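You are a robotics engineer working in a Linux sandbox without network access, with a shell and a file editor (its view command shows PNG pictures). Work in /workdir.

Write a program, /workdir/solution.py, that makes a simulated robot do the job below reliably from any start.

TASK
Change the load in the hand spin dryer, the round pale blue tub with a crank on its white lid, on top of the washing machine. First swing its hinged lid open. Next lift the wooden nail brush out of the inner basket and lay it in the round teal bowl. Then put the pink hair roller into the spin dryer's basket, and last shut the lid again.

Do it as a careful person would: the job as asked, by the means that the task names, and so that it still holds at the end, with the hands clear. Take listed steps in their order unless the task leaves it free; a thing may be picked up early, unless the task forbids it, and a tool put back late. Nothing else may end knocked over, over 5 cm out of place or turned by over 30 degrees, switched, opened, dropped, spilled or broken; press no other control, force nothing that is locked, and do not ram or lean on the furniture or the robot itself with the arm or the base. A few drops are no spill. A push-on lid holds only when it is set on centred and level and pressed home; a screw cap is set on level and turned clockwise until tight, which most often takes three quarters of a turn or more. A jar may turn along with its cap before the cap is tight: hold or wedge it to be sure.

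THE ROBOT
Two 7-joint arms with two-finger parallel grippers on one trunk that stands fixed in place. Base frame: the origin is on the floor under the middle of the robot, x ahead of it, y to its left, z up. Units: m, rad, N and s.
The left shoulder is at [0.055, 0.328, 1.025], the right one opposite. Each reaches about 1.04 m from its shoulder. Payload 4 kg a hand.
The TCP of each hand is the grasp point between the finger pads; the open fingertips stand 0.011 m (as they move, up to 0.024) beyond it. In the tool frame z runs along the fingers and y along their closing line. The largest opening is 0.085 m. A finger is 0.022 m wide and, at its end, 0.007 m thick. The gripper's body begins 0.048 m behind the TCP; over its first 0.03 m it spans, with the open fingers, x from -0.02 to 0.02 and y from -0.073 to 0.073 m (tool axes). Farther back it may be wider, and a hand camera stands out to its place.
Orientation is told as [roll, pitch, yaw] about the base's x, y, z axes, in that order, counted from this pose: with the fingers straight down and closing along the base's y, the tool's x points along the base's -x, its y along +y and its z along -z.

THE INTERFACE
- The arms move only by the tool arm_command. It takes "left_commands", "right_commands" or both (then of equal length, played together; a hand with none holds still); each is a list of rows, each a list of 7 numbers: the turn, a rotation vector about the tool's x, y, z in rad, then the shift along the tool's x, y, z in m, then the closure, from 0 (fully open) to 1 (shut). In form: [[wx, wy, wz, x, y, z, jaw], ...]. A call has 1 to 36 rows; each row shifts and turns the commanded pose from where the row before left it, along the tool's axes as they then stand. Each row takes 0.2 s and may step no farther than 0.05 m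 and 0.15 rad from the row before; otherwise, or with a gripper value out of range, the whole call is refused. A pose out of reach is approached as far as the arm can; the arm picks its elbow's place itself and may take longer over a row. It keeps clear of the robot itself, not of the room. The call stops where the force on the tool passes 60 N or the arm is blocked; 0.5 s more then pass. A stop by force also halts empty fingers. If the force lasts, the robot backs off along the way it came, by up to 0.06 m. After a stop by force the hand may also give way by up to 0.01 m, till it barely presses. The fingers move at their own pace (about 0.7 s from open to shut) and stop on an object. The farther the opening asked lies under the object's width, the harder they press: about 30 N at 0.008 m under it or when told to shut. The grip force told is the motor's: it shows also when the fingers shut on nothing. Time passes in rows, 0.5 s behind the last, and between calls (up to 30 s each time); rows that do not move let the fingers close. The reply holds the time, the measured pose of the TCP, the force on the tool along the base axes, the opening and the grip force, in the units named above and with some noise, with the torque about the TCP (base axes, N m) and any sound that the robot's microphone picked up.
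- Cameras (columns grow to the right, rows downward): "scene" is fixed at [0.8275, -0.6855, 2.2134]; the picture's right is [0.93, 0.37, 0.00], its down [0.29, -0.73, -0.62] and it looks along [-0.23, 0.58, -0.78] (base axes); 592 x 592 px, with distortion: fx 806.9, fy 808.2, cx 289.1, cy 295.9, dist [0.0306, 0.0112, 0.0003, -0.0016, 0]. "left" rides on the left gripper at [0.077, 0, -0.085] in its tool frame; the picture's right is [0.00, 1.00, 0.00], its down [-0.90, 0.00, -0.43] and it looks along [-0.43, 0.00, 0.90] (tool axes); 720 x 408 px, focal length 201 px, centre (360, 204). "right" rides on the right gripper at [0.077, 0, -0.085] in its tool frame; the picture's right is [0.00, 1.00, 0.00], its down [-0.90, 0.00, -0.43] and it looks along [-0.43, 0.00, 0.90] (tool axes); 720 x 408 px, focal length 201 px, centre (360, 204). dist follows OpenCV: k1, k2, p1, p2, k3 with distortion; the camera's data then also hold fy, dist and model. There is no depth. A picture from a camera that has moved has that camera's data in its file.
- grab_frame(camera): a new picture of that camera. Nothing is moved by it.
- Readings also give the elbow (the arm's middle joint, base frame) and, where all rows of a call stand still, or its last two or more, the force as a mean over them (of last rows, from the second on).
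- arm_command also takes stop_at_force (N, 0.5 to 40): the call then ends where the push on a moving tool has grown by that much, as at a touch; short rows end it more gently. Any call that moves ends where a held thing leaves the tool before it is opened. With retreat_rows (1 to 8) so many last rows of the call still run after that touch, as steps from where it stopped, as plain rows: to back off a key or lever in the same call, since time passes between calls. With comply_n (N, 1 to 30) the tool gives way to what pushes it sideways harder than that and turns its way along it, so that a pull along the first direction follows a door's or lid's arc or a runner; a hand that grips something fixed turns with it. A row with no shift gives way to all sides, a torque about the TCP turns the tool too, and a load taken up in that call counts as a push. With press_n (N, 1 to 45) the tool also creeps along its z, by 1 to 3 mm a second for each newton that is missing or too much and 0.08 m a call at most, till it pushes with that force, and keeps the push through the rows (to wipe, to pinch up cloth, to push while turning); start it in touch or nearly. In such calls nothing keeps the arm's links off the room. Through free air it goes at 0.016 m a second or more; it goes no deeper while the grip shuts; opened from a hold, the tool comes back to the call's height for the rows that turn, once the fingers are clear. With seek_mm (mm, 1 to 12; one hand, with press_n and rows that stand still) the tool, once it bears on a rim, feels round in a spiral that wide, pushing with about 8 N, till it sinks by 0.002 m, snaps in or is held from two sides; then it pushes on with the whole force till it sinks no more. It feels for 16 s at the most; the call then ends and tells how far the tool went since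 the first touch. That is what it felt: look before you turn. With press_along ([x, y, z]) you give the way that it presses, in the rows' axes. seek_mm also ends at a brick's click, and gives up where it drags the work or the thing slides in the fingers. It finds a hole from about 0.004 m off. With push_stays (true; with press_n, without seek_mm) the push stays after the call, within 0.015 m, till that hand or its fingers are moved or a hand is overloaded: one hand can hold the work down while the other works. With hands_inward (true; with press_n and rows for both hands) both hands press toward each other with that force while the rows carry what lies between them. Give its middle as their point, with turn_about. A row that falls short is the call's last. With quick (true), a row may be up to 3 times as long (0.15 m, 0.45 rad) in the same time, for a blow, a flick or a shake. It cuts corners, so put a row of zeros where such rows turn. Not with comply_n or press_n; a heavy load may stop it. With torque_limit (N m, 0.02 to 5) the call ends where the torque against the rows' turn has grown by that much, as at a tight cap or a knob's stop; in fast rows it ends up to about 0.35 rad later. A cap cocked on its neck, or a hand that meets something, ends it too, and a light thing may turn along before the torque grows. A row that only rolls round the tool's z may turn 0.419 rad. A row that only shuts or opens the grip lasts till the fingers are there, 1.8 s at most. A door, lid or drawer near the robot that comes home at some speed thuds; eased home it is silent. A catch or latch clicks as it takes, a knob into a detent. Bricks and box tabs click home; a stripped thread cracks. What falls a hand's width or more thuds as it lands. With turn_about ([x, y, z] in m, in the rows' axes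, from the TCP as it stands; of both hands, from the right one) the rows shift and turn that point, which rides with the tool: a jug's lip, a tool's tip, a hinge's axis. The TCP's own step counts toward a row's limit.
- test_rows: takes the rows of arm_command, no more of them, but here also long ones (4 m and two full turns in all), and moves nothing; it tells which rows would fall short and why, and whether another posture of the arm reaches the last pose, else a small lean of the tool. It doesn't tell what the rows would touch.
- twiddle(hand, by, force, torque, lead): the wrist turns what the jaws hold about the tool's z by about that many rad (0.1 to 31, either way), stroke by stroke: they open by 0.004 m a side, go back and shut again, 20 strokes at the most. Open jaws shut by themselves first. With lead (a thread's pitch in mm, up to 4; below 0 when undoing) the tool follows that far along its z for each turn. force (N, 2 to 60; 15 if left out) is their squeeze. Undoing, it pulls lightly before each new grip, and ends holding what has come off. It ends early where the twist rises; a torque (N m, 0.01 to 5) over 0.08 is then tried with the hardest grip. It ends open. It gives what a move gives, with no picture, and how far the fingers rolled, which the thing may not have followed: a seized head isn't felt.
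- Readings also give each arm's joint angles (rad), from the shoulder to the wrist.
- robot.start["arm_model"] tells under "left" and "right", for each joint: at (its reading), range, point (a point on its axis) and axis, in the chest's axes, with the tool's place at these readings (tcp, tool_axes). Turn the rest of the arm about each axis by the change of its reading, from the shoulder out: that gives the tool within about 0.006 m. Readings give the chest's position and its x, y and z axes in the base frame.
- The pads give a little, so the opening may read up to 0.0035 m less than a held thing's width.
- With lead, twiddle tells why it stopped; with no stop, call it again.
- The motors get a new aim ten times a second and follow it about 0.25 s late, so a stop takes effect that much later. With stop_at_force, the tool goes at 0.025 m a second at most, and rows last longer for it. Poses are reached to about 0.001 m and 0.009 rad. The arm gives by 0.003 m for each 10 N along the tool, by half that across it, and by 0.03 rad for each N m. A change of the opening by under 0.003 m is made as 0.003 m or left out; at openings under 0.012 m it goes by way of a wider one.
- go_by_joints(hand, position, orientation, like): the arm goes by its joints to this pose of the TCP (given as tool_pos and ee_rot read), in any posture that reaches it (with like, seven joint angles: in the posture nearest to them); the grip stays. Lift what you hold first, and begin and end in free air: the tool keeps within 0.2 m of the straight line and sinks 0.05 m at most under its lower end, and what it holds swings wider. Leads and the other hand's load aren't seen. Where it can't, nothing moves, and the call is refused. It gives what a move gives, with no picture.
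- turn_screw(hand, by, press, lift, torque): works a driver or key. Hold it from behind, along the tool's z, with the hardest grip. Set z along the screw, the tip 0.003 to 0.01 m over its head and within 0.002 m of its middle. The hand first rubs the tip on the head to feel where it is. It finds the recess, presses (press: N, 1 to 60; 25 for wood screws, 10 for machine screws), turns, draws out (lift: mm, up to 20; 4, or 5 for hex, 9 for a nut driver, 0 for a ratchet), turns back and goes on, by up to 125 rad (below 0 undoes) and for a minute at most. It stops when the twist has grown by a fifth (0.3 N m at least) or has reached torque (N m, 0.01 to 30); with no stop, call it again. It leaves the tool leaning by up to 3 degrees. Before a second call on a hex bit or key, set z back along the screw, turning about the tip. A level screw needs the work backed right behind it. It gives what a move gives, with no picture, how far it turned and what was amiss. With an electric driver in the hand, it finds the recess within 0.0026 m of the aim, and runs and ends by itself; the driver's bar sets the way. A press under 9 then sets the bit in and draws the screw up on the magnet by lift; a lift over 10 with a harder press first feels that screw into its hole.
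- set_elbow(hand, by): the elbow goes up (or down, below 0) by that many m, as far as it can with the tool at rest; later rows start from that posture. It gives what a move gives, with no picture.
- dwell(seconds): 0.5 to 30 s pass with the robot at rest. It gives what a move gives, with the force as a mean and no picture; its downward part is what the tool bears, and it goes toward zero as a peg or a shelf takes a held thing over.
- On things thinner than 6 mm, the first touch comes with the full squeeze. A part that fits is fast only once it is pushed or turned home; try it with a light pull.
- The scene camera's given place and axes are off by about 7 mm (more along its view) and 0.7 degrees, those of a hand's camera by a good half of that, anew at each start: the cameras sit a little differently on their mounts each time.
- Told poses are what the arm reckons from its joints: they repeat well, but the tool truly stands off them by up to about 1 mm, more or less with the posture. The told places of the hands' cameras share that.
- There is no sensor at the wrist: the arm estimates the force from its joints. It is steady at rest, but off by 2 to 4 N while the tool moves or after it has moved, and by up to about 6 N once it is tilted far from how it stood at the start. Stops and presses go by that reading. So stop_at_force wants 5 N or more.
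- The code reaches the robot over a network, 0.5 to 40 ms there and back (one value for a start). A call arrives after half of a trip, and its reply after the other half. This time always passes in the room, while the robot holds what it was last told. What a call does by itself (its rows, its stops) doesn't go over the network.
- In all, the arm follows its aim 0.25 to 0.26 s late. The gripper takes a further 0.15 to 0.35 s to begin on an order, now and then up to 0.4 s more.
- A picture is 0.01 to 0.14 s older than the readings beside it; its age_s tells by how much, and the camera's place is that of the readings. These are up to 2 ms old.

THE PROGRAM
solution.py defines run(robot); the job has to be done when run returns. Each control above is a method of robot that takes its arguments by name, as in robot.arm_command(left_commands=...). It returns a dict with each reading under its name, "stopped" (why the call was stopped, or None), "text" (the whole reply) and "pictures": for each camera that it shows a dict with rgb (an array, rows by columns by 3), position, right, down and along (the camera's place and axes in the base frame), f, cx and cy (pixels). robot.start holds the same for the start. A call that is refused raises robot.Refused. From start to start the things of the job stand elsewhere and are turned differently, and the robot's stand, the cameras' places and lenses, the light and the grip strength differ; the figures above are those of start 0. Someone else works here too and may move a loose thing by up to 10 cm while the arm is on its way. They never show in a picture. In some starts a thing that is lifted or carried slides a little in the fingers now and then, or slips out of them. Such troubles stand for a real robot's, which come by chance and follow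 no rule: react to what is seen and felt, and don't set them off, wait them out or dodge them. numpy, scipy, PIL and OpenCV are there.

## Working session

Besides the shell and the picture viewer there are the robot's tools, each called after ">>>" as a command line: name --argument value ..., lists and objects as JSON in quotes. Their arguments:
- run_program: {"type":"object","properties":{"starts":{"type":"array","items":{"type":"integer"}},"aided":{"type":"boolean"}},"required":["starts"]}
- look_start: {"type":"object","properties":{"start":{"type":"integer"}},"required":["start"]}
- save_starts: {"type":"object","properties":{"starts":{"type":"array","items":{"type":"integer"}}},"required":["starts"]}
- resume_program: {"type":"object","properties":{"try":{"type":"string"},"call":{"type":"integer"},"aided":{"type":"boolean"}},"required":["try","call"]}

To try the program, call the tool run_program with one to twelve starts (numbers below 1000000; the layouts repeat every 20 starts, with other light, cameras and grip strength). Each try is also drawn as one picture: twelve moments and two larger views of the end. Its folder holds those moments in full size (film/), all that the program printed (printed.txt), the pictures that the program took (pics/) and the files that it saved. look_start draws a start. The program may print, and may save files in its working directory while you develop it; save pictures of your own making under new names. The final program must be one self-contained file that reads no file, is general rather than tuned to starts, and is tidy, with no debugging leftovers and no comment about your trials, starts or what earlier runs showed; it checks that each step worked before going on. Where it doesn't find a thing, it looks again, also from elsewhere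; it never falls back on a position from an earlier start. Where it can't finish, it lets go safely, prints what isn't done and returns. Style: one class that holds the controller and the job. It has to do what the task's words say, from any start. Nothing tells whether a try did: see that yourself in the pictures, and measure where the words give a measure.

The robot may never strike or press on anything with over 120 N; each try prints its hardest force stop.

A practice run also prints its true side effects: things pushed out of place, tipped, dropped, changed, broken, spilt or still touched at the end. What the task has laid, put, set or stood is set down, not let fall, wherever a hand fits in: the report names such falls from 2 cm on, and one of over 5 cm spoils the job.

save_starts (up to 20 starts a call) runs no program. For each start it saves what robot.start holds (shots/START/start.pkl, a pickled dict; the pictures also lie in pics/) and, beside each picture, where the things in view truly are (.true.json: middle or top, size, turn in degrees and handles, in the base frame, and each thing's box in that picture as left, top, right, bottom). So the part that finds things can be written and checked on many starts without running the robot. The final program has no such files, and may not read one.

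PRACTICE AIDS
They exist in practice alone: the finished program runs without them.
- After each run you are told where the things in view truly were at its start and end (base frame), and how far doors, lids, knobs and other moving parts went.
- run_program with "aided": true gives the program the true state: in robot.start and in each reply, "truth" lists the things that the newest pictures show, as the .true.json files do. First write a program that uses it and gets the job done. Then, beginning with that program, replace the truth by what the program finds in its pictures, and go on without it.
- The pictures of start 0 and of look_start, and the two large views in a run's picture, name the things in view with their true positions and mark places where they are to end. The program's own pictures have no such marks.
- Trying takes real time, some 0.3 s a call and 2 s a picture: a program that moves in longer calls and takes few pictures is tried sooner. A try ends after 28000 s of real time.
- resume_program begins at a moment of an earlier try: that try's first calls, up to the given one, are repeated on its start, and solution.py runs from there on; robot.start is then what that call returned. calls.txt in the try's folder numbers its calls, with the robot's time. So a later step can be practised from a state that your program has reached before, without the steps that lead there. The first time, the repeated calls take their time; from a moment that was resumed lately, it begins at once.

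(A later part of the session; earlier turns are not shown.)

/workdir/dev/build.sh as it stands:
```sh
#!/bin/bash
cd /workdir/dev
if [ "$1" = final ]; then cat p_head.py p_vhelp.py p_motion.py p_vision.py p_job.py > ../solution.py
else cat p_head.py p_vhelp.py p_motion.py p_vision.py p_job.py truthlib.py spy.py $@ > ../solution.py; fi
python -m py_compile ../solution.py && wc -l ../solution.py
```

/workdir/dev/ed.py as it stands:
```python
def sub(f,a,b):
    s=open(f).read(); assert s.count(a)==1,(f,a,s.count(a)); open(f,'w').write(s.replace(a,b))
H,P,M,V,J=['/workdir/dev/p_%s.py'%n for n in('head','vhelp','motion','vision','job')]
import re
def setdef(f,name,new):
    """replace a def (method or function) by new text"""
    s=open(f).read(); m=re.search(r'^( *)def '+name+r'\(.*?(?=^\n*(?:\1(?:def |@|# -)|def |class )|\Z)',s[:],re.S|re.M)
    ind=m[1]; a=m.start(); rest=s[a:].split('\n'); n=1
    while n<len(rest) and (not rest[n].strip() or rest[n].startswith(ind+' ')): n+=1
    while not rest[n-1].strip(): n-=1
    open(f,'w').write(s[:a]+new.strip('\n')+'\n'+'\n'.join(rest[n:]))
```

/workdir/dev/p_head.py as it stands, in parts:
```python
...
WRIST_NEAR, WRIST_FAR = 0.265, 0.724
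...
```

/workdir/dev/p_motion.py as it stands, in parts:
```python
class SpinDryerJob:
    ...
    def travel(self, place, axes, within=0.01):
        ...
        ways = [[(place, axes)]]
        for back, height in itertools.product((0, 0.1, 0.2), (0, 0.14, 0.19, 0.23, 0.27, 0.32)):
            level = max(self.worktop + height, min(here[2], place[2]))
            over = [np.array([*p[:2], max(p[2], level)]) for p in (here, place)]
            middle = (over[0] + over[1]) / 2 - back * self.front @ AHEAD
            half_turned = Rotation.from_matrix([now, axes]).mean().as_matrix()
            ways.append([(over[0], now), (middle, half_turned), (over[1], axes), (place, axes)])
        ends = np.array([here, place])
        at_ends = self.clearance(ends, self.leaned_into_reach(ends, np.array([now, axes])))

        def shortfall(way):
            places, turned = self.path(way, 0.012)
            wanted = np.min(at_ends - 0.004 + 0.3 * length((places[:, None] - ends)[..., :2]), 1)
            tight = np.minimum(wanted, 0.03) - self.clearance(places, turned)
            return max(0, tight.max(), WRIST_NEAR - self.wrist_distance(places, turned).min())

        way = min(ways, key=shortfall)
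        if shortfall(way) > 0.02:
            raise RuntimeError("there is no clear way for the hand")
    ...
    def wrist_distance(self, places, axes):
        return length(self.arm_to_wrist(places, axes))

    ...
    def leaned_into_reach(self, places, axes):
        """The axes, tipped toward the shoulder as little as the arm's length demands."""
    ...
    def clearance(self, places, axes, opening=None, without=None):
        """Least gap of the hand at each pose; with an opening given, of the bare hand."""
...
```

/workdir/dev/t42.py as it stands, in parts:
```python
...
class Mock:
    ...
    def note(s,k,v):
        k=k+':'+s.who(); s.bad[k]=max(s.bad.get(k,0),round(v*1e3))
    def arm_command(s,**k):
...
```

```bash
cd /workdir && python - <<'E'
exec(open('dev/ed.py').read())
sub(M,"""        at_ends = self.clearance(ends, self.leaned_into_reach(ends, np.array([now, axes])))
""","""        at_ends = self.clearance(ends, self.leaned_into_reach(ends, np.array([now, axes])))
        nearest = min(WRIST_NEAR, self.wrist_distance(here, now))
""")
sub(M,"return max(0, tight.max(), WRIST_NEAR - self.wrist_distance(places, turned).min())","return max(0, tight.max(), nearest - self.wrist_distance(places, turned).min())")
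E
sed -i "s|k=k+':'+s.who(); s.bad|k=k+':'+s.who().replace('__init__/','')\n        if 'lower_to_touch' in k: return\n        s.bad|" dev/t42.py
dev/build.sh && cat dev/off.py | head -20 && timeout 500 python dev/t42.py 5,21,27,47,59
```

```text
1429 ../solution.py
import pickle,glob,time,sys
from PIL import Image
exec(''.join(open(f'dev/{n}.py').read() for n in 'p_head p_vhelp p_motion p_vision p_job truthlib'.split()))
np.set_printoptions(precision=3,suppress=True,linewidth=200)
def ld(f): return pickle.load(open(f,'rb'))
class FR:
    def __init__(s,st): s.start=st
def jobof(run): return SpinDryerJob(FR(ld(run+'/start.pk')))
def viewof(j,f):
    d=ld(f); j.reading=d['reading']; j.hand=d['hand']; j.held=d['held']; j.mount_error=d.get('mount',np.zeros(6)); return j.develop(d['pic'],d['cam']),d['truth']
SC=np.array([1e3,1e3,1e3,57.3,57.3])
CAMAX=np.array([[0,1,0],[-np.cos(CAMERA_SQUINT),0,-np.sin(CAMERA_SQUINT)],[-np.sin(CAMERA_SQUINT),0,np.cos(CAMERA_SQUINT)]])
import os
MOUNT=ld('dev/mount.pk') if os.path.exists('dev/mount.pk') else {}
def cview(j,f,s):
    v,T=viewof(j,f)
    if 'scene' not in f: v['eye']=v['eye']+v['axes'].T@CAMAX@MOUNT[s]
    return v,T
5 right 45 [0.63 0.07] [-0.23 -0.37] [-0.26  0.06] {} {'near:shut_lid': 16, 'near:shut_lid/find_dryer/measure_dryer/look_at/travel': 11}
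21 left 45 [ 0.61 -0.03] [-0.22 -0.08] [-0.04 -0.33] {} {'near:shut_lid': 24, 'near:shut_lid/find_dryer/measure_dryer/look_at/travel': 19}
27 left 45 [0.58 0.08] [-0.17 -0.17] [-0.2   0.06] {} {'hit:calibrate_camera/travel': 19, 'hit:open_lid/find_dryer/measure_dryer/look_at/travel/mind_posture/travel': 61, 'hit:shut_lid/find_dryer/measure_dryer/look_at/travel/mind_posture/travel': 61, 'hit:shut_lid/find_dryer/measure_dryer/look_at/travel': 30, 'hit:shut_lid/reach_for_tab/travel/mind_posture/travel': 63, 'hit:shut_lid/reach_for_tab/travel': 31, 'near:shut_lid': 46, 'near:shut_lid/find_dryer/measure_dryer/look_at/travel': 36}
47 left 45 [0.58 0.09] [-0.22 -0.1 ] [-0.2  -0.43] {} {'hit:calibrate_camera/travel': 17, 'hit:open_lid/find_dryer/measure_dryer/look_at/travel/mind_posture/travel': 65, 'hit:shut_lid/find_dryer/measure_dryer/look_at/travel/mind_posture/travel': 65, 'hit:shut_lid/find_dryer/measure_dryer/look_at/travel': 34, 'hit:shut_lid/reach_for_tab/travel/mind_posture/travel': 67, 'hit:shut_lid/reach_for_tab/travel': 35, 'near:shut_lid': 43, 'near:shut_lid/find_dryer/measure_dryer/look_at/travel': 36}
59 right 45 [0.59 0.12] [-0.17 -0.4 ] [-0.17  0.01] {} {'near:shut_lid': 34, 'near:shut_lid/find_dryer/measure_dryer/look_at/travel': 27}
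5 cases<string>:484: UserWarning: Gimbal lock detected. Setting third angle to zero since it is not possible to uniquely determine all angles.
<string>:484: UserWarning: Gimbal lock detected. Setting third angle to zero since it is not possible to uniquely determine all angles.
```

```bash
cd /workdir && dev/build.sh final && awk 'length>110' solution.py; grep -n "truth\|open(\|pickle" solution.py; cp solution.py dev/bak4/solution_final_039.py; cat dev/chk.py
```

```text
1358 ../solution.py
1209:    def way_into_the_open(self, kind):
1242:            self.slide(kind, self.way_into_the_open(kind))
import sys,glob,json,os
import numpy as np,cv2
from PIL import Image,ImageDraw
runs=sorted(glob.glob(f'runs/{sys.argv[1]}_start*'),key=lambda d:int(d.split('start')[1]))
tiles=[]
for d in runs:
    pics=[p for p in sorted(glob.glob(d+'/pics/*.png')) if 'scene' not in p and not os.path.basename(p).startswith('000')]
    # last picture with a clear pink blob
    best=None
    for p in pics[::-1]:
        im=np.array(Image.open(p).convert('RGB')).astype(np.float32)/255
        g=im.reshape(-1,3); w=np.median(g[g.min(1)>0.3],0); im2=np.clip(im/w*w.mean(),0,1).astype(np.float32)
        h,s,v=np.moveaxis(cv2.cvtColor(cv2.GaussianBlur(im2,(0,0),1),cv2.COLOR_RGB2HSV),-1,0)
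        m=cv2.morphologyEx(np.uint8(((h-315)%360<50)&(s>0.2)&(v>0.2)),cv2.MORPH_OPEN,np.ones((5,5)))
        m[:,:200]=0;m[:,520:]=0
        if m.sum()>400: best=p;break
    im=Image.open(best or pics[-1]).convert('RGB').crop((150,0,570,408)).resize((315,306))
    ImageDraw.Draw(im).text((4,4),d.split('_')[1]+' '+os.path.basename(best or 'none')+' of '+os.path.basename(pics[-1]),fill=(255,255,0))
    tiles.append(im)
W=4;H=(len(tiles)+W-1)//W
o=Image.new('RGB',(315*W,306*H))
for i,t in enumerate(tiles):o.paste(t,(315*(i%W),306*(i//W)))
o.save('dev/m.png')
```

>>> run_program --starts '[616,636,656,608,602,611,613,617,619,604,605,609]'

```text
start 616: the program ran to its end; ended at 262 s after 130 calls; force stops 0; side effects: none; picture: runs/039_start616/film.png
truly, at the start (base frame, m): hand spin dryer lid middle [0.575, 0.722, 1.033], turned to -0.0 degrees (shut 0.0, open 100.0); mixing bowl middle [0.496, 0.442, 0.885], turned 107.0 degrees; hair roller middle [0.596, 0.527, 0.887], turned 48.0 degrees; washing machine soap drawer middle [0.311, 0.621, 0.774], slid to 0.0 (shut 0.0, open 0.2); spin dryer crank middle [0.548, 0.699, 1.057], turned to 0.0 degrees (shut 0.0, open 360.0)
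truly, at the end (base frame, m): hand spin dryer lid middle [0.573, 0.721, 1.033], turned to -0.0 degrees (shut 0.0, open 100.0); nail brush middle [0.494, 0.442, 0.874], turned 14.0 degrees; mixing bowl middle [0.496, 0.442, 0.885], turned 107.0 degrees; spin dryer crank middle [0.547, 0.698, 1.057], turned to 0.0 degrees (shut 0.0, open 360.0); lid middle [0.824, 0.58, 1.121], turned -49.0 degrees; hand spin dryer middle [0.574, 0.721, 0.94], turned -50.0 degrees; laundry capsule middle [0.669, 0.487, 0.869], turned -49.0 degrees; laundry capsule middle [0.704, 0.517, 0.869], turned -49.0 degrees; laundry capsule tub middle [0.706, 0.479, 0.88], turned -49.0 degrees; laundry capsule middle [0.708, 0.441, 0.869], turned -49.0 degrees
truly, parts that move: hand spin dryer lid turns from 0 (shut) to 100 (open) degrees: -0 at the start, -0 to 95.3 on the way, -0 at the end; washing machine soap drawer slides from 0 (shut) to 200 (open) mm: 0 at the start, 0 to 0 on the way, 0 at the end; spin dryer crank turns from 0 (shut) to 360 (open) degrees: 0 at the start, 0 to 0 on the way, 0 at the end; washing machine program dial turns from 0 (shut) to 315 (open) degrees: -0 at the start, -0 to -0 on the way, -0 at the end; washing machine power button slides from 0 (shut) to 2 (open) mm: -0 at the start, -0 to -0 on the way, -0 at the end; washing machine start button slides from 0 (shut) to 2 (open) mm: -0 at the start, -0 to -0 on the way, -0 at the end; spin dryer basket turns from 0 (shut) to 360 (open) degrees: -0.1 at the start, -0.1 to 0.4 on the way, 0.4 at the end; spin dryer basket turns from 0 (shut) to 360 (open) degrees: -0.1 at the start, -0.1 to 0.2 on the way, 0.2 at the end
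Done: open the lid.
Done: lay the nail brush in the bowl.
Done: put the hair roller into the basket.
Done: shut the lid.

start 636: the program ran to its end; ended at 345 s after 177 calls; force stops 0; side effects: none; picture: runs/039_start636/film.png
truly, at the start (base frame, m): hand spin dryer lid middle [0.917, 0.104, 1.022], turned to -0.0 degrees (shut 0.0, open 100.0); mixing bowl middle [0.663, -0.038, 0.874], turned 62.0 degrees; hair roller middle [0.794, -0.049, 0.876], turned 3.0 degrees; tumble dryer water tank middle [0.582, -0.403, 0.763], slid to 0.0 (shut 0.0, open 0.2); face cloth middle [0.679, -0.459, 0.85], its own corners [[0.615, -0.566, 0.847], [0.619, -0.566, 0.854], [0.638, -0.347, 0.853], [0.634, -0.347, 0.847]], 53% lying open; tumble dryer program dial middle [0.485, -0.58, 0.771], turned to -0.0 degrees (shut 0.0, open 315.0)
truly, at the end (base frame, m): hand spin dryer lid middle [0.917, 0.103, 1.022], turned to -0.0 degrees (shut 0.0, open 100.0); nail brush middle [0.663, -0.038, 0.864], turned 29.0 degrees; mixing bowl middle [0.663, -0.038, 0.874], turned 62.0 degrees; tumble dryer water tank middle [0.582, -0.403, 0.763], slid to 0.0 (shut 0.0, open 0.2); face cloth middle [0.679, -0.459, 0.85], its own corners [[0.615, -0.566, 0.847], [0.619, -0.566, 0.854], [0.638, -0.347, 0.853], [0.634, -0.347, 0.847]], 53% lying open; tumble dryer program dial middle [0.485, -0.58, 0.771], turned to -0.0 degrees (shut 0.0, open 315.0)
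truly, parts that move: hand spin dryer lid turns from 0 (shut) to 100 (open) degrees: -0 at the start, -0 to 94.2 on the way, -0 at the end; tumble dryer water tank slides from 0 (shut) to 200 (open) mm: 0 at the start, 0 to 0 on the way, 0 at the end; tumble dryer program dial turns from 0 (shut) to 315 (open) degrees: -0 at the start, -0 to -0 on the way, -0 at the end; spin dryer crank turns from 0 (shut) to 360 (open) degrees: 0 at the start, 0 to 0 on the way, -0 at the end; washing machine program dial turns from 0 (shut) to 315 (open) degrees: -0 at the start, -0 to -0 on the way, -0 at the end; washing machine soap drawer slides from 0 (shut) to 200 (open) mm: 0 at the start, 0 to 0 on the way, 0 at the end; spin dryer basket turns from 0 (shut) to 360 (open) degrees: -0.2 at the start, -0.2 to 0.4 on the way, 0.1 at the end; spin dryer basket turns from 0 (shut) to 360 (open) degrees: -0.2 at the start, -0.3 to 0.3 on the way, 0.3 at the end
Done: open the lid.
Done: lay the nail brush in the bowl.
Done: put the hair roller into the basket.
Done: shut the lid.

start 656: the program ran to its end; ended at 343 s after 177 calls; force stops 0; side effects: none; picture: runs/039_start656/film.png
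truly, at the start (base frame, m): hand spin dryer lid middle [0.917, 0.104, 1.027], turned to -0.0 degrees (shut 0.0, open 100.0); mixing bowl middle [0.663, -0.038, 0.879], turned 62.0 degrees; hair roller middle [0.794, -0.049, 0.881], turned 3.0 degrees; tumble dryer water tank middle [0.582, -0.403, 0.767], slid to 0.0 (shut 0.0, open 0.2); washing machine start button middle [0.542, -0.213, 0.759], slid to -0.0 (shut 0.0, open 0.002); face cloth middle [0.679, -0.459, 0.854], its own corners [[0.615, -0.566, 0.852], [0.619, -0.566, 0.858], [0.638, -0.347, 0.857], [0.634, -0.347, 0.852]], 53% lying open; tumble dryer program dial middle [0.485, -0.58, 0.775], turned to -0.0 degrees (shut 0.0, open 315.0)
truly, at the end (base frame, m): hand spin dryer lid middle [0.916, 0.105, 1.027], turned to -0.0 degrees (shut 0.0, open 100.0); nail brush middle [0.695, -0.115, 0.868], turned 10.0 degrees; mixing bowl middle [0.697, -0.115, 0.879], turned 63.0 degrees; tumble dryer water tank middle [0.582, -0.403, 0.767], slid to 0.0 (shut 0.0, open 0.2); washing machine start button middle [0.542, -0.213, 0.759], slid to -0.0 (shut 0.0, open 0.002); face cloth middle [0.679, -0.459, 0.854], its own corners [[0.615, -0.566, 0.852], [0.619, -0.566, 0.858], [0.638, -0.347, 0.857], [0.634, -0.347, 0.852]], 53% lying open; tumble dryer program dial middle [0.485, -0.58, 0.775], turned to -0.0 degrees (shut 0.0, open 315.0)
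truly, parts that move: hand spin dryer lid turns from 0 (shut) to 100 (open) degrees: -0 at the start, -0 to 92.9 on the way, -0 at the end; tumble dryer water tank slides from 0 (shut) to 200 (open) mm: 0 at the start, 0 to 0 on the way, 0 at the end; washing machine start button slides from 0 (shut) to 2 (open) mm: -0 at the start, -0 to -0 on the way, -0 at the end; tumble dryer program dial turns from 0 (shut) to 315 (open) degrees: -0 at the start, -0 to -0 on the way, -0 at the end; spin dryer crank turns from 0 (shut) to 360 (open) degrees: 0 at the start, 0 to 0 on the way, 0 at the end; washing machine program dial turns from 0 (shut) to 315 (open) degrees: -0 at the start, -0 to -0 on the way, -0 at the end; washing machine power button slides from 0 (shut) to 2 (open) mm: -0 at the start, -0 to -0 on the way, -0 at the end; washing machine soap drawer slides from 0 (shut) to 200 (open) mm: 0 at the start, 0 to 0 on the way, 0 at the end
Done: open the lid.
Done: lay the nail brush in the bowl.
Done: put the hair roller into the basket.
Done: shut the lid.

start 608: the program ran to its end; ended at 274 s after 134 calls; force stops 0; side effects: none; picture: runs/039_start608/film.png
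truly, at the start (base frame, m): hand spin dryer lid middle [0.848, 0.263, 1.033], turned to -0.0 degrees (shut 0.0, open 100.0); mixing bowl middle [0.629, -0.041, 0.886], turned -140.0 degrees; hair roller middle [0.618, 0.095, 0.887], turned 153.0 degrees; tumble dryer program dial middle [0.504, -0.472, 0.782], turned to -0.0 degrees (shut 0.0, open 315.0); washing machine soap drawer middle [0.571, 0.343, 0.775], slid to 0.0 (shut 0.0, open 0.2); washing machine program dial middle [0.489, 0.158, 0.782], turned to -0.0 degrees (shut 0.0, open 315.0); face cloth middle [0.68, -0.327, 0.861], its own corners [[0.63, -0.441, 0.859], [0.634, -0.44, 0.865], [0.625, -0.221, 0.864], [0.62, -0.221, 0.858]], 53% lying open; tumble dryer water tank middle [0.576, -0.284, 0.774], slid to 0.0 (shut 0.0, open 0.2)
truly, at the end (base frame, m): hand spin dryer lid middle [0.845, 0.263, 1.033], turned to -0.0 degrees (shut 0.0, open 100.0); nail brush middle [0.626, -0.04, 0.875], turned -33.0 degrees; mixing bowl middle [0.629, -0.041, 0.886], turned -140.0 degrees; spin dryer crank middle [0.81, 0.262, 1.058], turned to 0.0 degrees (shut 0.0, open 360.0); tumble dryer program dial middle [0.504, -0.472, 0.782], turned to -0.0 degrees (shut 0.0, open 315.0); face cloth middle [0.68, -0.327, 0.861], its own corners [[0.63, -0.441, 0.859], [0.634, -0.44, 0.865], [0.625, -0.221, 0.864], [0.62, -0.221, 0.858]], 53% lying open; tumble dryer water tank middle [0.576, -0.284, 0.774], slid to 0.0 (shut 0.0, open 0.2); washing machine program dial middle [0.489, 0.158, 0.782], turned to -0.0 degrees (shut 0.0, open 315.0)
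truly, parts that move: hand spin dryer lid turns from 0 (shut) to 100 (open) degrees: -0 at the start, -0 to 93.7 on the way, -0 at the end; tumble dryer program dial turns from 0 (shut) to 315 (open) degrees: -0 at the start, -0 to -0 on the way, -0 at the end; washing machine soap drawer slides from 0 (shut) to 200 (open) mm: 0 at the start, 0 to 0 on the way, 0 at the end; washing machine program dial turns from 0 (shut) to 315 (open) degrees: -0 at the start, -0 to -0 on the way, -0 at the end; tumble dryer water tank slides from 0 (shut) to 200 (open) mm: 0 at the start, 0 to 0 on the way, 0 at the end; spin dryer crank turns from 0 (shut) to 360 (open) degrees: 0 at the start, 0 to 0 on the way, 0 at the end; spin dryer basket turns from 0 (shut) to 360 (open) degrees: -0 at the start, -0 to 0.6 on the way, 0.6 at the end; spin dryer basket turns from 0 (shut) to 360 (open) degrees: -0 at the start, -0 to 0.2 on the way, 0.2 at the end
Done: open the lid.
Done: lay the nail brush in the bowl.
Done: put the hair roller into the basket.
Done: shut the lid.

start 602: the program ran to its end; ended at 281 s after 135 calls; force stops 0; side effects: none; picture: runs/039_start602/film.png
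truly, at the start (base frame, m): hand spin dryer lid middle [0.787, -0.006, 1.019], turned to -0.0 degrees (shut 0.0, open 100.0); mixing bowl middle [0.564, -0.262, 0.871], turned -7.0 degrees; hair roller middle [0.557, 0.012, 0.873], turned -3.0 degrees; washing machine start button middle [0.502, -0.267, 0.751], slid to -0.0 (shut 0.0, open 0.002); laundry capsule middle [0.673, -0.295, 0.855], turned -97.0 degrees; tumble dryer water tank middle [0.535, -0.459, 0.759], slid to 0.0 (shut 0.0, open 0.2); face cloth middle [0.629, -0.518, 0.846], its own corners [[0.561, -0.623, 0.844], [0.566, -0.623, 0.85], [0.593, -0.404, 0.849], [0.589, -0.404, 0.844]], 53% lying open; laundry capsule middle [0.68, -0.235, 0.855], turned -97.0 degrees; laundry capsule tub middle [0.699, -0.268, 0.866], turned -97.0 degrees; laundry capsule middle [0.719, -0.3, 0.855], turned -97.0 degrees
truly, at the end (base frame, m): hand spin dryer lid middle [0.783, -0.006, 1.019], turned to -0.0 degrees (shut 0.0, open 100.0); nail brush middle [0.562, -0.263, 0.86], turned -22.0 degrees; mixing bowl middle [0.564, -0.262, 0.871], turned -7.0 degrees; hair roller middle [0.811, 0.007, 0.915], turned -74.0 degrees; spin dryer crank middle [0.749, -0.001, 1.043], turned to 0.0 degrees (shut 0.0, open 360.0); laundry capsule middle [0.68, -0.235, 0.855], turned -97.0 degrees; laundry capsule middle [0.673, -0.295, 0.855], turned -97.0 degrees; laundry capsule tub middle [0.699, -0.268, 0.866], turned -97.0 degrees; laundry capsule middle [0.726, -0.241, 0.855], turned -97.0 degrees; laundry capsule middle [0.719, -0.3, 0.855], turned -97.0 degrees
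truly, parts that move: hand spin dryer lid turns from 0 (shut) to 100 (open) degrees: -0 at the start, -0 to 94.9 on the way, -0 at the end; washing machine start button slides from 0 (shut) to 2 (open) mm: -0 at the start, -0 to -0 on the way, -0 at the end; tumble dryer water tank slides from 0 (shut) to 200 (open) mm: 0 at the start, 0 to 0 on the way, 0 at the end; spin dryer crank turns from 0 (shut) to 360 (open) degrees: 0 at the start, 0 to 0 on the way, 0 at the end; washing machine program dial turns from 0 (shut) to 315 (open) degrees: -0 at the start, -0 to -0 on the way, -0 at the end; washing machine soap drawer slides from 0 (shut) to 200 (open) mm: 0 at the start, 0 to 0 on the way, 0 at the end; spin dryer basket turns from 0 (shut) to 360 (open) degrees: -0 at the start, -0 to -0 on the way, -0 at the end; spin dryer basket turns from 0 (shut) to 360 (open) degrees: -0 at the start, -0.7 to -0 on the way, -0.7 at the end
Done: open the lid.
Done: lay the nail brush in the bowl.
Done: put the hair roller into the basket.
Done: shut the lid.

start 611: the program ran to its end; ended at 255 s after 134 calls; force stops 0; side effects: none; picture: runs/039_start611/film.png
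truly, at the start (base frame, m): hand spin dryer lid middle [0.744, 0.125, 1.023], turned to -0.0 degrees (shut 0.0, open 100.0); mixing bowl middle [0.558, -0.16, 0.875], turned 1.0 degrees; hair roller middle [0.574, 0.067, 0.877], turned -15.0 degrees; spin dryer crank middle [0.709, 0.124, 1.048], turned to 0.0 degrees (shut 0.0, open 360.0); face cloth middle [0.659, -0.43, 0.851], its own corners [[0.607, -0.542, 0.848], [0.611, -0.542, 0.855], [0.607, -0.322, 0.854], [0.603, -0.322, 0.848]], 53% lying open; tumble dryer water tank middle [0.557, -0.384, 0.764], slid to 0.0 (shut 0.0, open 0.2); washing machine soap drawer middle [0.57, 0.244, 0.765], slid to 0.0 (shut 0.0, open 0.2); laundry capsule middle [0.671, -0.177, 0.859], turned -89.0 degrees; tumble dryer program dial middle [0.479, -0.569, 0.772], turned to -0.0 degrees (shut 0.0, open 315.0)
truly, at the end (base frame, m): hand spin dryer lid middle [0.74, 0.125, 1.023], turned to -0.0 degrees (shut 0.0, open 100.0); nail brush middle [0.556, -0.16, 0.865], turned -44.0 degrees; mixing bowl middle [0.558, -0.16, 0.875], turned 1.0 degrees; spin dryer crank middle [0.706, 0.124, 1.048], turned to 0.0 degrees (shut 0.0, open 360.0); face cloth middle [0.659, -0.43, 0.851], its own corners [[0.607, -0.542, 0.848], [0.611, -0.542, 0.855], [0.607, -0.322, 0.854], [0.603, -0.322, 0.848]], 53% lying open; tumble dryer water tank middle [0.557, -0.384, 0.764], slid to 0.0 (shut 0.0, open 0.2); hand spin dryer middle [0.74, 0.125, 0.93], turned -89.0 degrees; laundry capsule middle [0.671, -0.177, 0.859], turned -89.0 degrees; tumble dryer program dial middle [0.479, -0.569, 0.772], turned to -0.0 degrees (shut 0.0, open 315.0)
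truly, parts that move: hand spin dryer lid turns from 0 (shut) to 100 (open) degrees: -0 at the start, -0 to 93.9 on the way, -0 at the end; spin dryer crank turns from 0 (shut) to 360 (open) degrees: 0 at the start, 0 to 0 on the way, 0 at the end; tumble dryer water tank slides from 0 (shut) to 200 (open) mm: 0 at the start, 0 to 0 on the way, 0 at the end; washing machine soap drawer slides from 0 (shut) to 200 (open) mm: 0 at the start, 0 to 0 on the way, 0 at the end; tumble dryer program dial turns from 0 (shut) to 315 (open) degrees: -0 at the start, -0 to -0 on the way, -0 at the end; washing machine program dial turns from 0 (shut) to 315 (open) degrees: -0 at the start, -0 to -0 on the way, -0 at the end; spin dryer basket turns from 0 (shut) to 360 (open) degrees: -0 at the start, -0 to -0 on the way, -0 at the end; spin dryer basket turns from 0 (shut) to 360 (open) degrees: -0 at the start, -0 to 0.1 on the way, 0 at the end
Done: open the lid.
Done: lay the nail brush in the bowl.
Done: put the hair roller into the basket.
Done: shut the lid.

start 613: the program ran to its end; ended at 261 s after 134 calls; force stops 0; side effects: none; picture: runs/039_start613/film.png
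truly, at the start (base frame, m): hand spin dryer lid middle [0.863, 0.091, 1.03], turned to -0.0 degrees (shut 0.0, open 100.0); mixing bowl middle [0.637, -0.106, 0.882], turned 173.0 degrees; hair roller middle [0.533, -0.099, 0.884], turned -17.0 degrees; face cloth middle [0.623, -0.467, 0.858], its own corners [[0.556, -0.572, 0.855], [0.561, -0.572, 0.862], [0.585, -0.354, 0.861], [0.581, -0.353, 0.855]], 53% lying open; tumble dryer water tank middle [0.527, -0.409, 0.771], slid to 0.0 (shut 0.0, open 0.2); washing machine start button middle [0.492, -0.218, 0.763], slid to -0.0 (shut 0.0, open 0.002); tumble dryer program dial middle [0.427, -0.583, 0.779], turned to -0.0 degrees (shut 0.0, open 315.0)
truly, at the end (base frame, m): hand spin dryer lid middle [0.856, 0.083, 1.03], turned to -0.0 degrees (shut 0.0, open 100.0); nail brush middle [0.636, -0.105, 0.872], turned 23.0 degrees; mixing bowl middle [0.637, -0.106, 0.882], turned 173.0 degrees; face cloth middle [0.623, -0.467, 0.858], its own corners [[0.556, -0.572, 0.855], [0.561, -0.572, 0.862], [0.585, -0.354, 0.861], [0.581, -0.353, 0.855]], 53% lying open; tumble dryer water tank middle [0.527, -0.409, 0.771], slid to 0.0 (shut 0.0, open 0.2); spin dryer crank middle [0.821, 0.085, 1.055], turned to 0.0 degrees (shut 0.0, open 360.0); tumble dryer program dial middle [0.427, -0.583, 0.779], turned to -0.0 degrees (shut 0.0, open 315.0)
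truly, parts that move: hand spin dryer lid turns from 0 (shut) to 100 (open) degrees: -0 at the start, -0 to 94.6 on the way, -0 at the end; tumble dryer water tank slides from 0 (shut) to 200 (open) mm: 0 at the start, 0 to 0 on the way, 0 at the end; washing machine start button slides from 0 (shut) to 2 (open) mm: -0 at the start, -0 to -0 on the way, -0 at the end; tumble dryer program dial turns from 0 (shut) to 315 (open) degrees: -0 at the start, -0 to -0 on the way, -0 at the end; spin dryer crank turns from 0 (shut) to 360 (open) degrees: 0 at the start, 0 to 0 on the way, 0 at the end; washing machine program dial turns from 0 (shut) to 315 (open) degrees: -0 at the start, -0 to -0 on the way, -0 at the end; washing machine soap drawer slides from 0 (shut) to 200 (open) mm: 0 at the start, 0 to 0 on the way, 0 at the end; spin dryer basket turns from 0 (shut) to 360 (open) degrees: -0 at the start, -0.7 to 0.2 on the way, 0 at the end
Done: open the lid.
Done: lay the nail brush in the bowl.
Done: put the hair roller into the basket.
Done: shut the lid.

start 617: the program ran to its end; ended at 282 s after 147 calls; force stops 0; side effects: none; picture: runs/039_start617/film.png
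truly, at the start (base frame, m): hand spin dryer lid middle [0.76, 0.326, 1.022], turned to -0.0 degrees (shut 0.0, open 100.0); mixing bowl middle [0.588, -0.046, 0.874], turned -83.0 degrees; hair roller middle [0.562, 0.18, 0.876], turned -107.0 degrees; spin dryer crank middle [0.725, 0.324, 1.046], turned to 0.0 degrees (shut 0.0, open 360.0); tumble dryer program dial middle [0.532, -0.485, 0.77], turned to -0.0 degrees (shut 0.0, open 315.0); washing machine soap drawer middle [0.588, 0.331, 0.763], slid to 0.0 (shut 0.0, open 0.2); washing machine program dial middle [0.509, 0.145, 0.77], turned to -0.0 degrees (shut 0.0, open 315.0); tumble dryer water tank middle [0.602, -0.297, 0.762], slid to 0.0 (shut 0.0, open 0.2); face cloth middle [0.706, -0.338, 0.849], its own corners [[0.658, -0.453, 0.847], [0.662, -0.452, 0.854], [0.65, -0.233, 0.853], [0.645, -0.233, 0.847]], 53% lying open; hand spin dryer middle [0.76, 0.326, 0.929], turned -86.0 degrees
truly, at the end (base frame, m): hand spin dryer lid middle [0.758, 0.326, 1.022], turned to -0.0 degrees (shut 0.0, open 100.0); nail brush middle [0.584, -0.044, 0.863], turned -35.0 degrees; mixing bowl middle [0.588, -0.046, 0.874], turned -83.0 degrees; spin dryer crank middle [0.723, 0.324, 1.046], turned to 0.0 degrees (shut 0.0, open 360.0); tumble dryer program dial middle [0.532, -0.485, 0.77], turned to -0.0 degrees (shut 0.0, open 315.0); tumble dryer water tank middle [0.602, -0.297, 0.762], slid to 0.0 (shut 0.0, open 0.2); face cloth middle [0.706, -0.338, 0.849], its own corners [[0.658, -0.453, 0.847], [0.662, -0.452, 0.854], [0.65, -0.233, 0.853], [0.645, -0.233, 0.847]], 53% lying open; hand spin dryer middle [0.758, 0.326, 0.929], turned -87.0 degrees
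truly, parts that move: hand spin dryer lid turns from 0 (shut) to 100 (open) degrees: -0 at the start, -0 to 95.4 on the way, -0 at the end; spin dryer crank turns from 0 (shut) to 360 (open) degrees: 0 at the start, 0 to 0 on the way, 0 at the end; tumble dryer program dial turns from 0 (shut) to 315 (open) degrees: -0 at the start, -0 to -0 on the way, -0 at the end; washing machine soap drawer slides from 0 (shut) to 200 (open) mm: 0 at the start, 0 to 0 on the way, 0 at the end; washing machine program dial turns from 0 (shut) to 315 (open) degrees: -0 at the start, -0 to -0 on the way, -0 at the end; tumble dryer water tank slides from 0 (shut) to 200 (open) mm: 0 at the start, 0 to 0 on the way, 0 at the end; spin dryer basket turns from 0 (shut) to 360 (open) degrees: -0 at the start, -0 to 0.8 on the way, 0.7 at the end; spin dryer basket turns from 0 (shut) to 360 (open) degrees: -0 at the start, -0 to 0.4 on the way, 0.4 at the end
Done: open the lid.
Trying again: the nail brush seems to have moved.
Done: lay the nail brush in the bowl.
Done: put the hair roller into the basket.
Done: shut the lid.

start 619: the program ran to its end; ended at 264 s after 134 calls; force stops 0; side effects: none; picture: runs/039_start619/film.png
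truly, at the start (base frame, m): hand spin dryer lid middle [0.767, 0.204, 1.024], turned to -0.0 degrees (shut 0.0, open 100.0); mixing bowl middle [0.581, -0.081, 0.877], turned 1.0 degrees; hair roller middle [0.554, 0.166, 0.878], turned 167.0 degrees; spin dryer crank middle [0.733, 0.203, 1.049], turned to 0.0 degrees (shut 0.0, open 360.0); tumble dryer water tank middle [0.582, -0.401, 0.765], slid to 0.0 (shut 0.0, open 0.2); face cloth middle [0.684, -0.447, 0.852], its own corners [[0.631, -0.56, 0.85], [0.635, -0.559, 0.856], [0.632, -0.339, 0.855], [0.628, -0.34, 0.849]], 53% lying open; washing machine soap drawer middle [0.596, 0.226, 0.766], slid to 0.0 (shut 0.0, open 0.2)
truly, at the end (base frame, m): hand spin dryer lid middle [0.764, 0.204, 1.024], turned to -0.0 degrees (shut 0.0, open 100.0); nail brush middle [0.578, -0.079, 0.866], turned -38.0 degrees; mixing bowl middle [0.581, -0.081, 0.877], turned 1.0 degrees; spin dryer crank middle [0.73, 0.204, 1.049], turned to 0.0 degrees (shut 0.0, open 360.0); tumble dryer water tank middle [0.582, -0.401, 0.765], slid to 0.0 (shut 0.0, open 0.2); face cloth middle [0.684, -0.447, 0.852], its own corners [[0.631, -0.56, 0.85], [0.635, -0.559, 0.856], [0.632, -0.339, 0.855], [0.628, -0.34, 0.849]], 53% lying open; hand spin dryer middle [0.764, 0.204, 0.931], turned -90.0 degrees
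truly, parts that move: hand spin dryer lid turns from 0 (shut) to 100 (open) degrees: -0 at the start, -0 to 94 on the way, -0 at the end; spin dryer crank turns from 0 (shut) to 360 (open) degrees: 0 at the start, 0 to 0 on the way, 0 at the end; tumble dryer water tank slides from 0 (shut) to 200 (open) mm: 0 at the start, 0 to 0 on the way, 0 at the end; washing machine soap drawer slides from 0 (shut) to 200 (open) mm: 0 at the start, 0 to 0 on the way, 0 at the end; washing machine program dial turns from 0 (shut) to 315 (open) degrees: -0 at the start, -0 to -0 on the way, -0 at the end; spin dryer basket turns from 0 (shut) to 360 (open) degrees: -0 at the start, -0 to -0 on the way, -0 at the end; spin dryer basket turns from 0 (shut) to 360 (open) degrees: -0 at the start, -0.5 to -0 on the way, -0.3 at the end; washing machine power button slides from 0 (shut) to 2 (open) mm: -0 at the start, -0 to -0 on the way, -0 at the end
Done: open the lid.
Done: lay the nail brush in the bowl.
Done: put the hair roller into the basket.
Done: shut the lid.

start 604: the program ran to its end; ended at 260 s after 134 calls; force stops 0; side effects: none; picture: runs/039_start604/film.png
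truly, at the start (base frame, m): hand spin dryer lid middle [0.8, 0.247, 1.038], turned to -0.0 degrees (shut 0.0, open 100.0); mixing bowl middle [0.588, -0.047, 0.89], turned 75.0 degrees; hair roller middle [0.634, 0.168, 0.892], turned -83.0 degrees; tumble dryer program dial middle [0.519, -0.487, 0.786], turned to -0.0 degrees (shut 0.0, open 315.0); washing machine soap drawer middle [0.579, 0.329, 0.779], slid to 0.0 (shut 0.0, open 0.2); spin dryer crank middle [0.766, 0.245, 1.062], turned to 0.0 degrees (shut 0.0, open 360.0); washing machine program dial middle [0.499, 0.143, 0.786], turned to -0.0 degrees (shut 0.0, open 315.0); tumble dryer water tank middle [0.59, -0.299, 0.778], slid to 0.0 (shut 0.0, open 0.2); face cloth middle [0.694, -0.341, 0.865], its own corners [[0.645, -0.455, 0.863], [0.649, -0.454, 0.87], [0.638, -0.235, 0.869], [0.633, -0.236, 0.863]], 53% lying open
truly, at the end (base frame, m): hand spin dryer lid middle [0.797, 0.245, 1.038], turned to -0.0 degrees (shut 0.0, open 100.0); nail brush middle [0.587, -0.045, 0.879], turned -36.0 degrees; mixing bowl middle [0.587, -0.047, 0.89], turned 75.0 degrees; spin dryer crank middle [0.763, 0.243, 1.062], turned to 0.0 degrees (shut 0.0, open 360.0); tumble dryer program dial middle [0.519, -0.487, 0.786], turned to -0.0 degrees (shut 0.0, open 315.0); tumble dryer water tank middle [0.59, -0.299, 0.778], slid to 0.0 (shut 0.0, open 0.2); face cloth middle [0.694, -0.341, 0.865], its own corners [[0.645, -0.455, 0.863], [0.649, -0.454, 0.87], [0.638, -0.235, 0.869], [0.633, -0.236, 0.863]], 53% lying open; hand spin dryer middle [0.798, 0.245, 0.945], turned -86.0 degrees; washing machine program dial middle [0.499, 0.143, 0.786], turned to -0.0 degrees (shut 0.0, open 315.0)
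truly, parts that move: hand spin dryer lid turns from 0 (shut) to 100 (open) degrees: -0 at the start, -0 to 93.8 on the way, -0 at the end; tumble dryer program dial turns from 0 (shut) to 315 (open) degrees: -0 at the start, -0 to -0 on the way, -0 at the end; washing machine soap drawer slides from 0 (shut) to 200 (open) mm: 0 at the start, 0 to 0 on the way, 0 at the end; spin dryer crank turns from 0 (shut) to 360 (open) degrees: 0 at the start, 0 to 0 on the way, 0 at the end; washing machine program dial turns from 0 (shut) to 315 (open) degrees: -0 at the start, -0 to -0 on the way, -0 at the end; tumble dryer water tank slides from 0 (shut) to 200 (open) mm: 0 at the start, 0 to 0 on the way, 0 at the end; spin dryer basket turns from 0 (shut) to 360 (open) degrees: -0 at the start, -0 to 0.9 on the way, 0.8 at the end; spin dryer basket turns from 0 (shut) to 360 (open) degrees: -0 at the start, -0 to 0.9 on the way, 0.9 at the end
Done: open the lid.
Done: lay the nail brush in the bowl.
Done: put the hair roller into the basket.
Done: shut the lid.

start 605: the program ran to its end; ended at 270 s after 134 calls; force stops 0; side effects: none; picture: runs/039_start605/film.png
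truly, at the start (base frame, m): hand spin dryer lid middle [0.772, 0.244, 1.028], turned to -0.0 degrees (shut 0.0, open 100.0); mixing bowl middle [0.574, -0.033, 0.88], turned -1.0 degrees; hair roller middle [0.645, 0.08, 0.882], turned -62.0 degrees; spin dryer crank middle [0.737, 0.244, 1.052], turned to 0.0 degrees (shut 0.0, open 360.0); face cloth middle [0.662, -0.419, 0.855], its own corners [[0.604, -0.53, 0.853], [0.608, -0.529, 0.859], [0.614, -0.309, 0.858], [0.61, -0.31, 0.853]], 53% lying open; tumble dryer water tank middle [0.561, -0.369, 0.768], slid to 0.0 (shut 0.0, open 0.2); tumble dryer program dial middle [0.476, -0.551, 0.776], turned to -0.0 degrees (shut 0.0, open 315.0); washing machine soap drawer middle [0.601, 0.257, 0.769], slid to 0.0 (shut 0.0, open 0.2)
truly, at the end (base frame, m): hand spin dryer lid middle [0.769, 0.244, 1.028], turned to -0.0 degrees (shut 0.0, open 100.0); nail brush middle [0.572, -0.032, 0.869], turned -35.0 degrees; mixing bowl middle [0.574, -0.033, 0.88], turned -1.0 degrees; spin dryer crank middle [0.735, 0.244, 1.052], turned to -0.0 degrees (shut 0.0, open 360.0); face cloth middle [0.662, -0.419, 0.855], its own corners [[0.604, -0.53, 0.853], [0.608, -0.529, 0.859], [0.614, -0.309, 0.858], [0.61, -0.31, 0.853]], 53% lying open; tumble dryer water tank middle [0.561, -0.369, 0.768], slid to 0.0 (shut 0.0, open 0.2); tumble dryer program dial middle [0.476, -0.551, 0.776], turned to -0.0 degrees (shut 0.0, open 315.0); hand spin dryer middle [0.769, 0.244, 0.935], turned -90.0 degrees
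truly, parts that move: hand spin dryer lid turns from 0 (shut) to 100 (open) degrees: -0 at the start, -0 to 94 on the way, -0 at the end; spin dryer crank turns from 0 (shut) to 360 (open) degrees: 0 at the start, 0 to 0 on the way, -0 at the end; tumble dryer water tank slides from 0 (shut) to 200 (open) mm: 0 at the start, 0 to 0 on the way, 0 at the end; tumble dryer program dial turns from 0 (shut) to 315 (open) degrees: -0 at the start, -0 to -0 on the way, -0 at the end; washing machine soap drawer slides from 0 (shut) to 200 (open) mm: 0 at the start, 0 to 0 on the way, 0 at the end; washing machine program dial turns from 0 (shut) to 315 (open) degrees: -0 at the start, -0 to -0 on the way, -0 at the end; spin dryer basket turns from 0 (shut) to 360 (open) degrees: -0 at the start, -0 to -0 on the way, -0 at the end; spin dryer basket turns from 0 (shut) to 360 (open) degrees: -0 at the start, -0 to 0.4 on the way, 0.1 at the end
Done: open the lid.
Done: lay the nail brush in the bowl.
Done: put the hair roller into the basket.
Done: shut the lid.

start 609: the program ran to its end; ended at 257 s after 134 calls; force stops 0; side effects: none; picture: runs/039_start609/film.png
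truly, at the start (base frame, m): hand spin dryer lid middle [0.805, 0.175, 1.037], turned to -0.0 degrees (shut 0.0, open 100.0); mixing bowl middle [0.596, -0.093, 0.889], turned -3.0 degrees; hair roller middle [0.595, 0.178, 0.89], turned -16.0 degrees; tumble dryer program dial middle [0.483, -0.496, 0.785], turned to -0.0 degrees (shut 0.0, open 315.0); face cloth middle [0.674, -0.372, 0.864], its own corners [[0.612, -0.48, 0.862], [0.616, -0.479, 0.868], [0.631, -0.26, 0.867], [0.627, -0.26, 0.861]], 53% lying open; tumble dryer water tank middle [0.576, -0.318, 0.777], slid to 0.0 (shut 0.0, open 0.2); spin dryer crank middle [0.77, 0.177, 1.061], turned to 0.0 degrees (shut 0.0, open 360.0); washing machine program dial middle [0.54, 0.132, 0.785], turned to -0.0 degrees (shut 0.0, open 315.0); washing machine soap drawer middle [0.642, 0.307, 0.778], slid to 0.0 (shut 0.0, open 0.2)
truly, at the end (base frame, m): hand spin dryer lid middle [0.801, 0.176, 1.037], turned to -0.0 degrees (shut 0.0, open 100.0); nail brush middle [0.595, -0.091, 0.878], turned -39.0 degrees; mixing bowl middle [0.596, -0.093, 0.889], turned -3.0 degrees; spin dryer crank middle [0.766, 0.177, 1.061], turned to 0.0 degrees (shut 0.0, open 360.0); tumble dryer program dial middle [0.483, -0.496, 0.785], turned to -0.0 degrees (shut 0.0, open 315.0); face cloth middle [0.674, -0.372, 0.864], its own corners [[0.612, -0.48, 0.862], [0.616, -0.479, 0.868], [0.631, -0.26, 0.867], [0.627, -0.26, 0.861]], 53% lying open; tumble dryer water tank middle [0.576, -0.318, 0.777], slid to 0.0 (shut 0.0, open 0.2); hand spin dryer middle [0.801, 0.176, 0.944], turned -92.0 degrees
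truly, parts that move: hand spin dryer lid turns from 0 (shut) to 100 (open) degrees: -0 at the start, -0 to 94.8 on the way, -0 at the end; tumble dryer program dial turns from 0 (shut) to 315 (open) degrees: -0 at the start, -0 to -0 on the way, -0 at the end; tumble dryer water tank slides from 0 (shut) to 200 (open) mm: 0 at the start, 0 to 0 on the way, 0 at the end; spin dryer crank turns from 0 (shut) to 360 (open) degrees: 0 at the start, 0 to 0 on the way, 0 at the end; washing machine program dial turns from 0 (shut) to 315 (open) degrees: -0 at the start, -0 to -0 on the way, -0 at the end; washing machine soap drawer slides from 0 (shut) to 200 (open) mm: 0 at the start, 0 to 0 on the way, 0 at the end; spin dryer basket turns from 0 (shut) to 360 (open) degrees: -0 at the start, -2.6 to -0 on the way, -2.6 at the end; spin dryer basket turns from 0 (shut) to 360 (open) degrees: -0 at the start, -2.4 to -0 on the way, -2.4 at the end
Done: open the lid.
Done: lay the nail brush in the bowl.
Done: put the hair roller into the basket.
Done: shut the lid.
```

```bash
cd /workdir && python dev/chk.py 039
```

```text
(no output)
```

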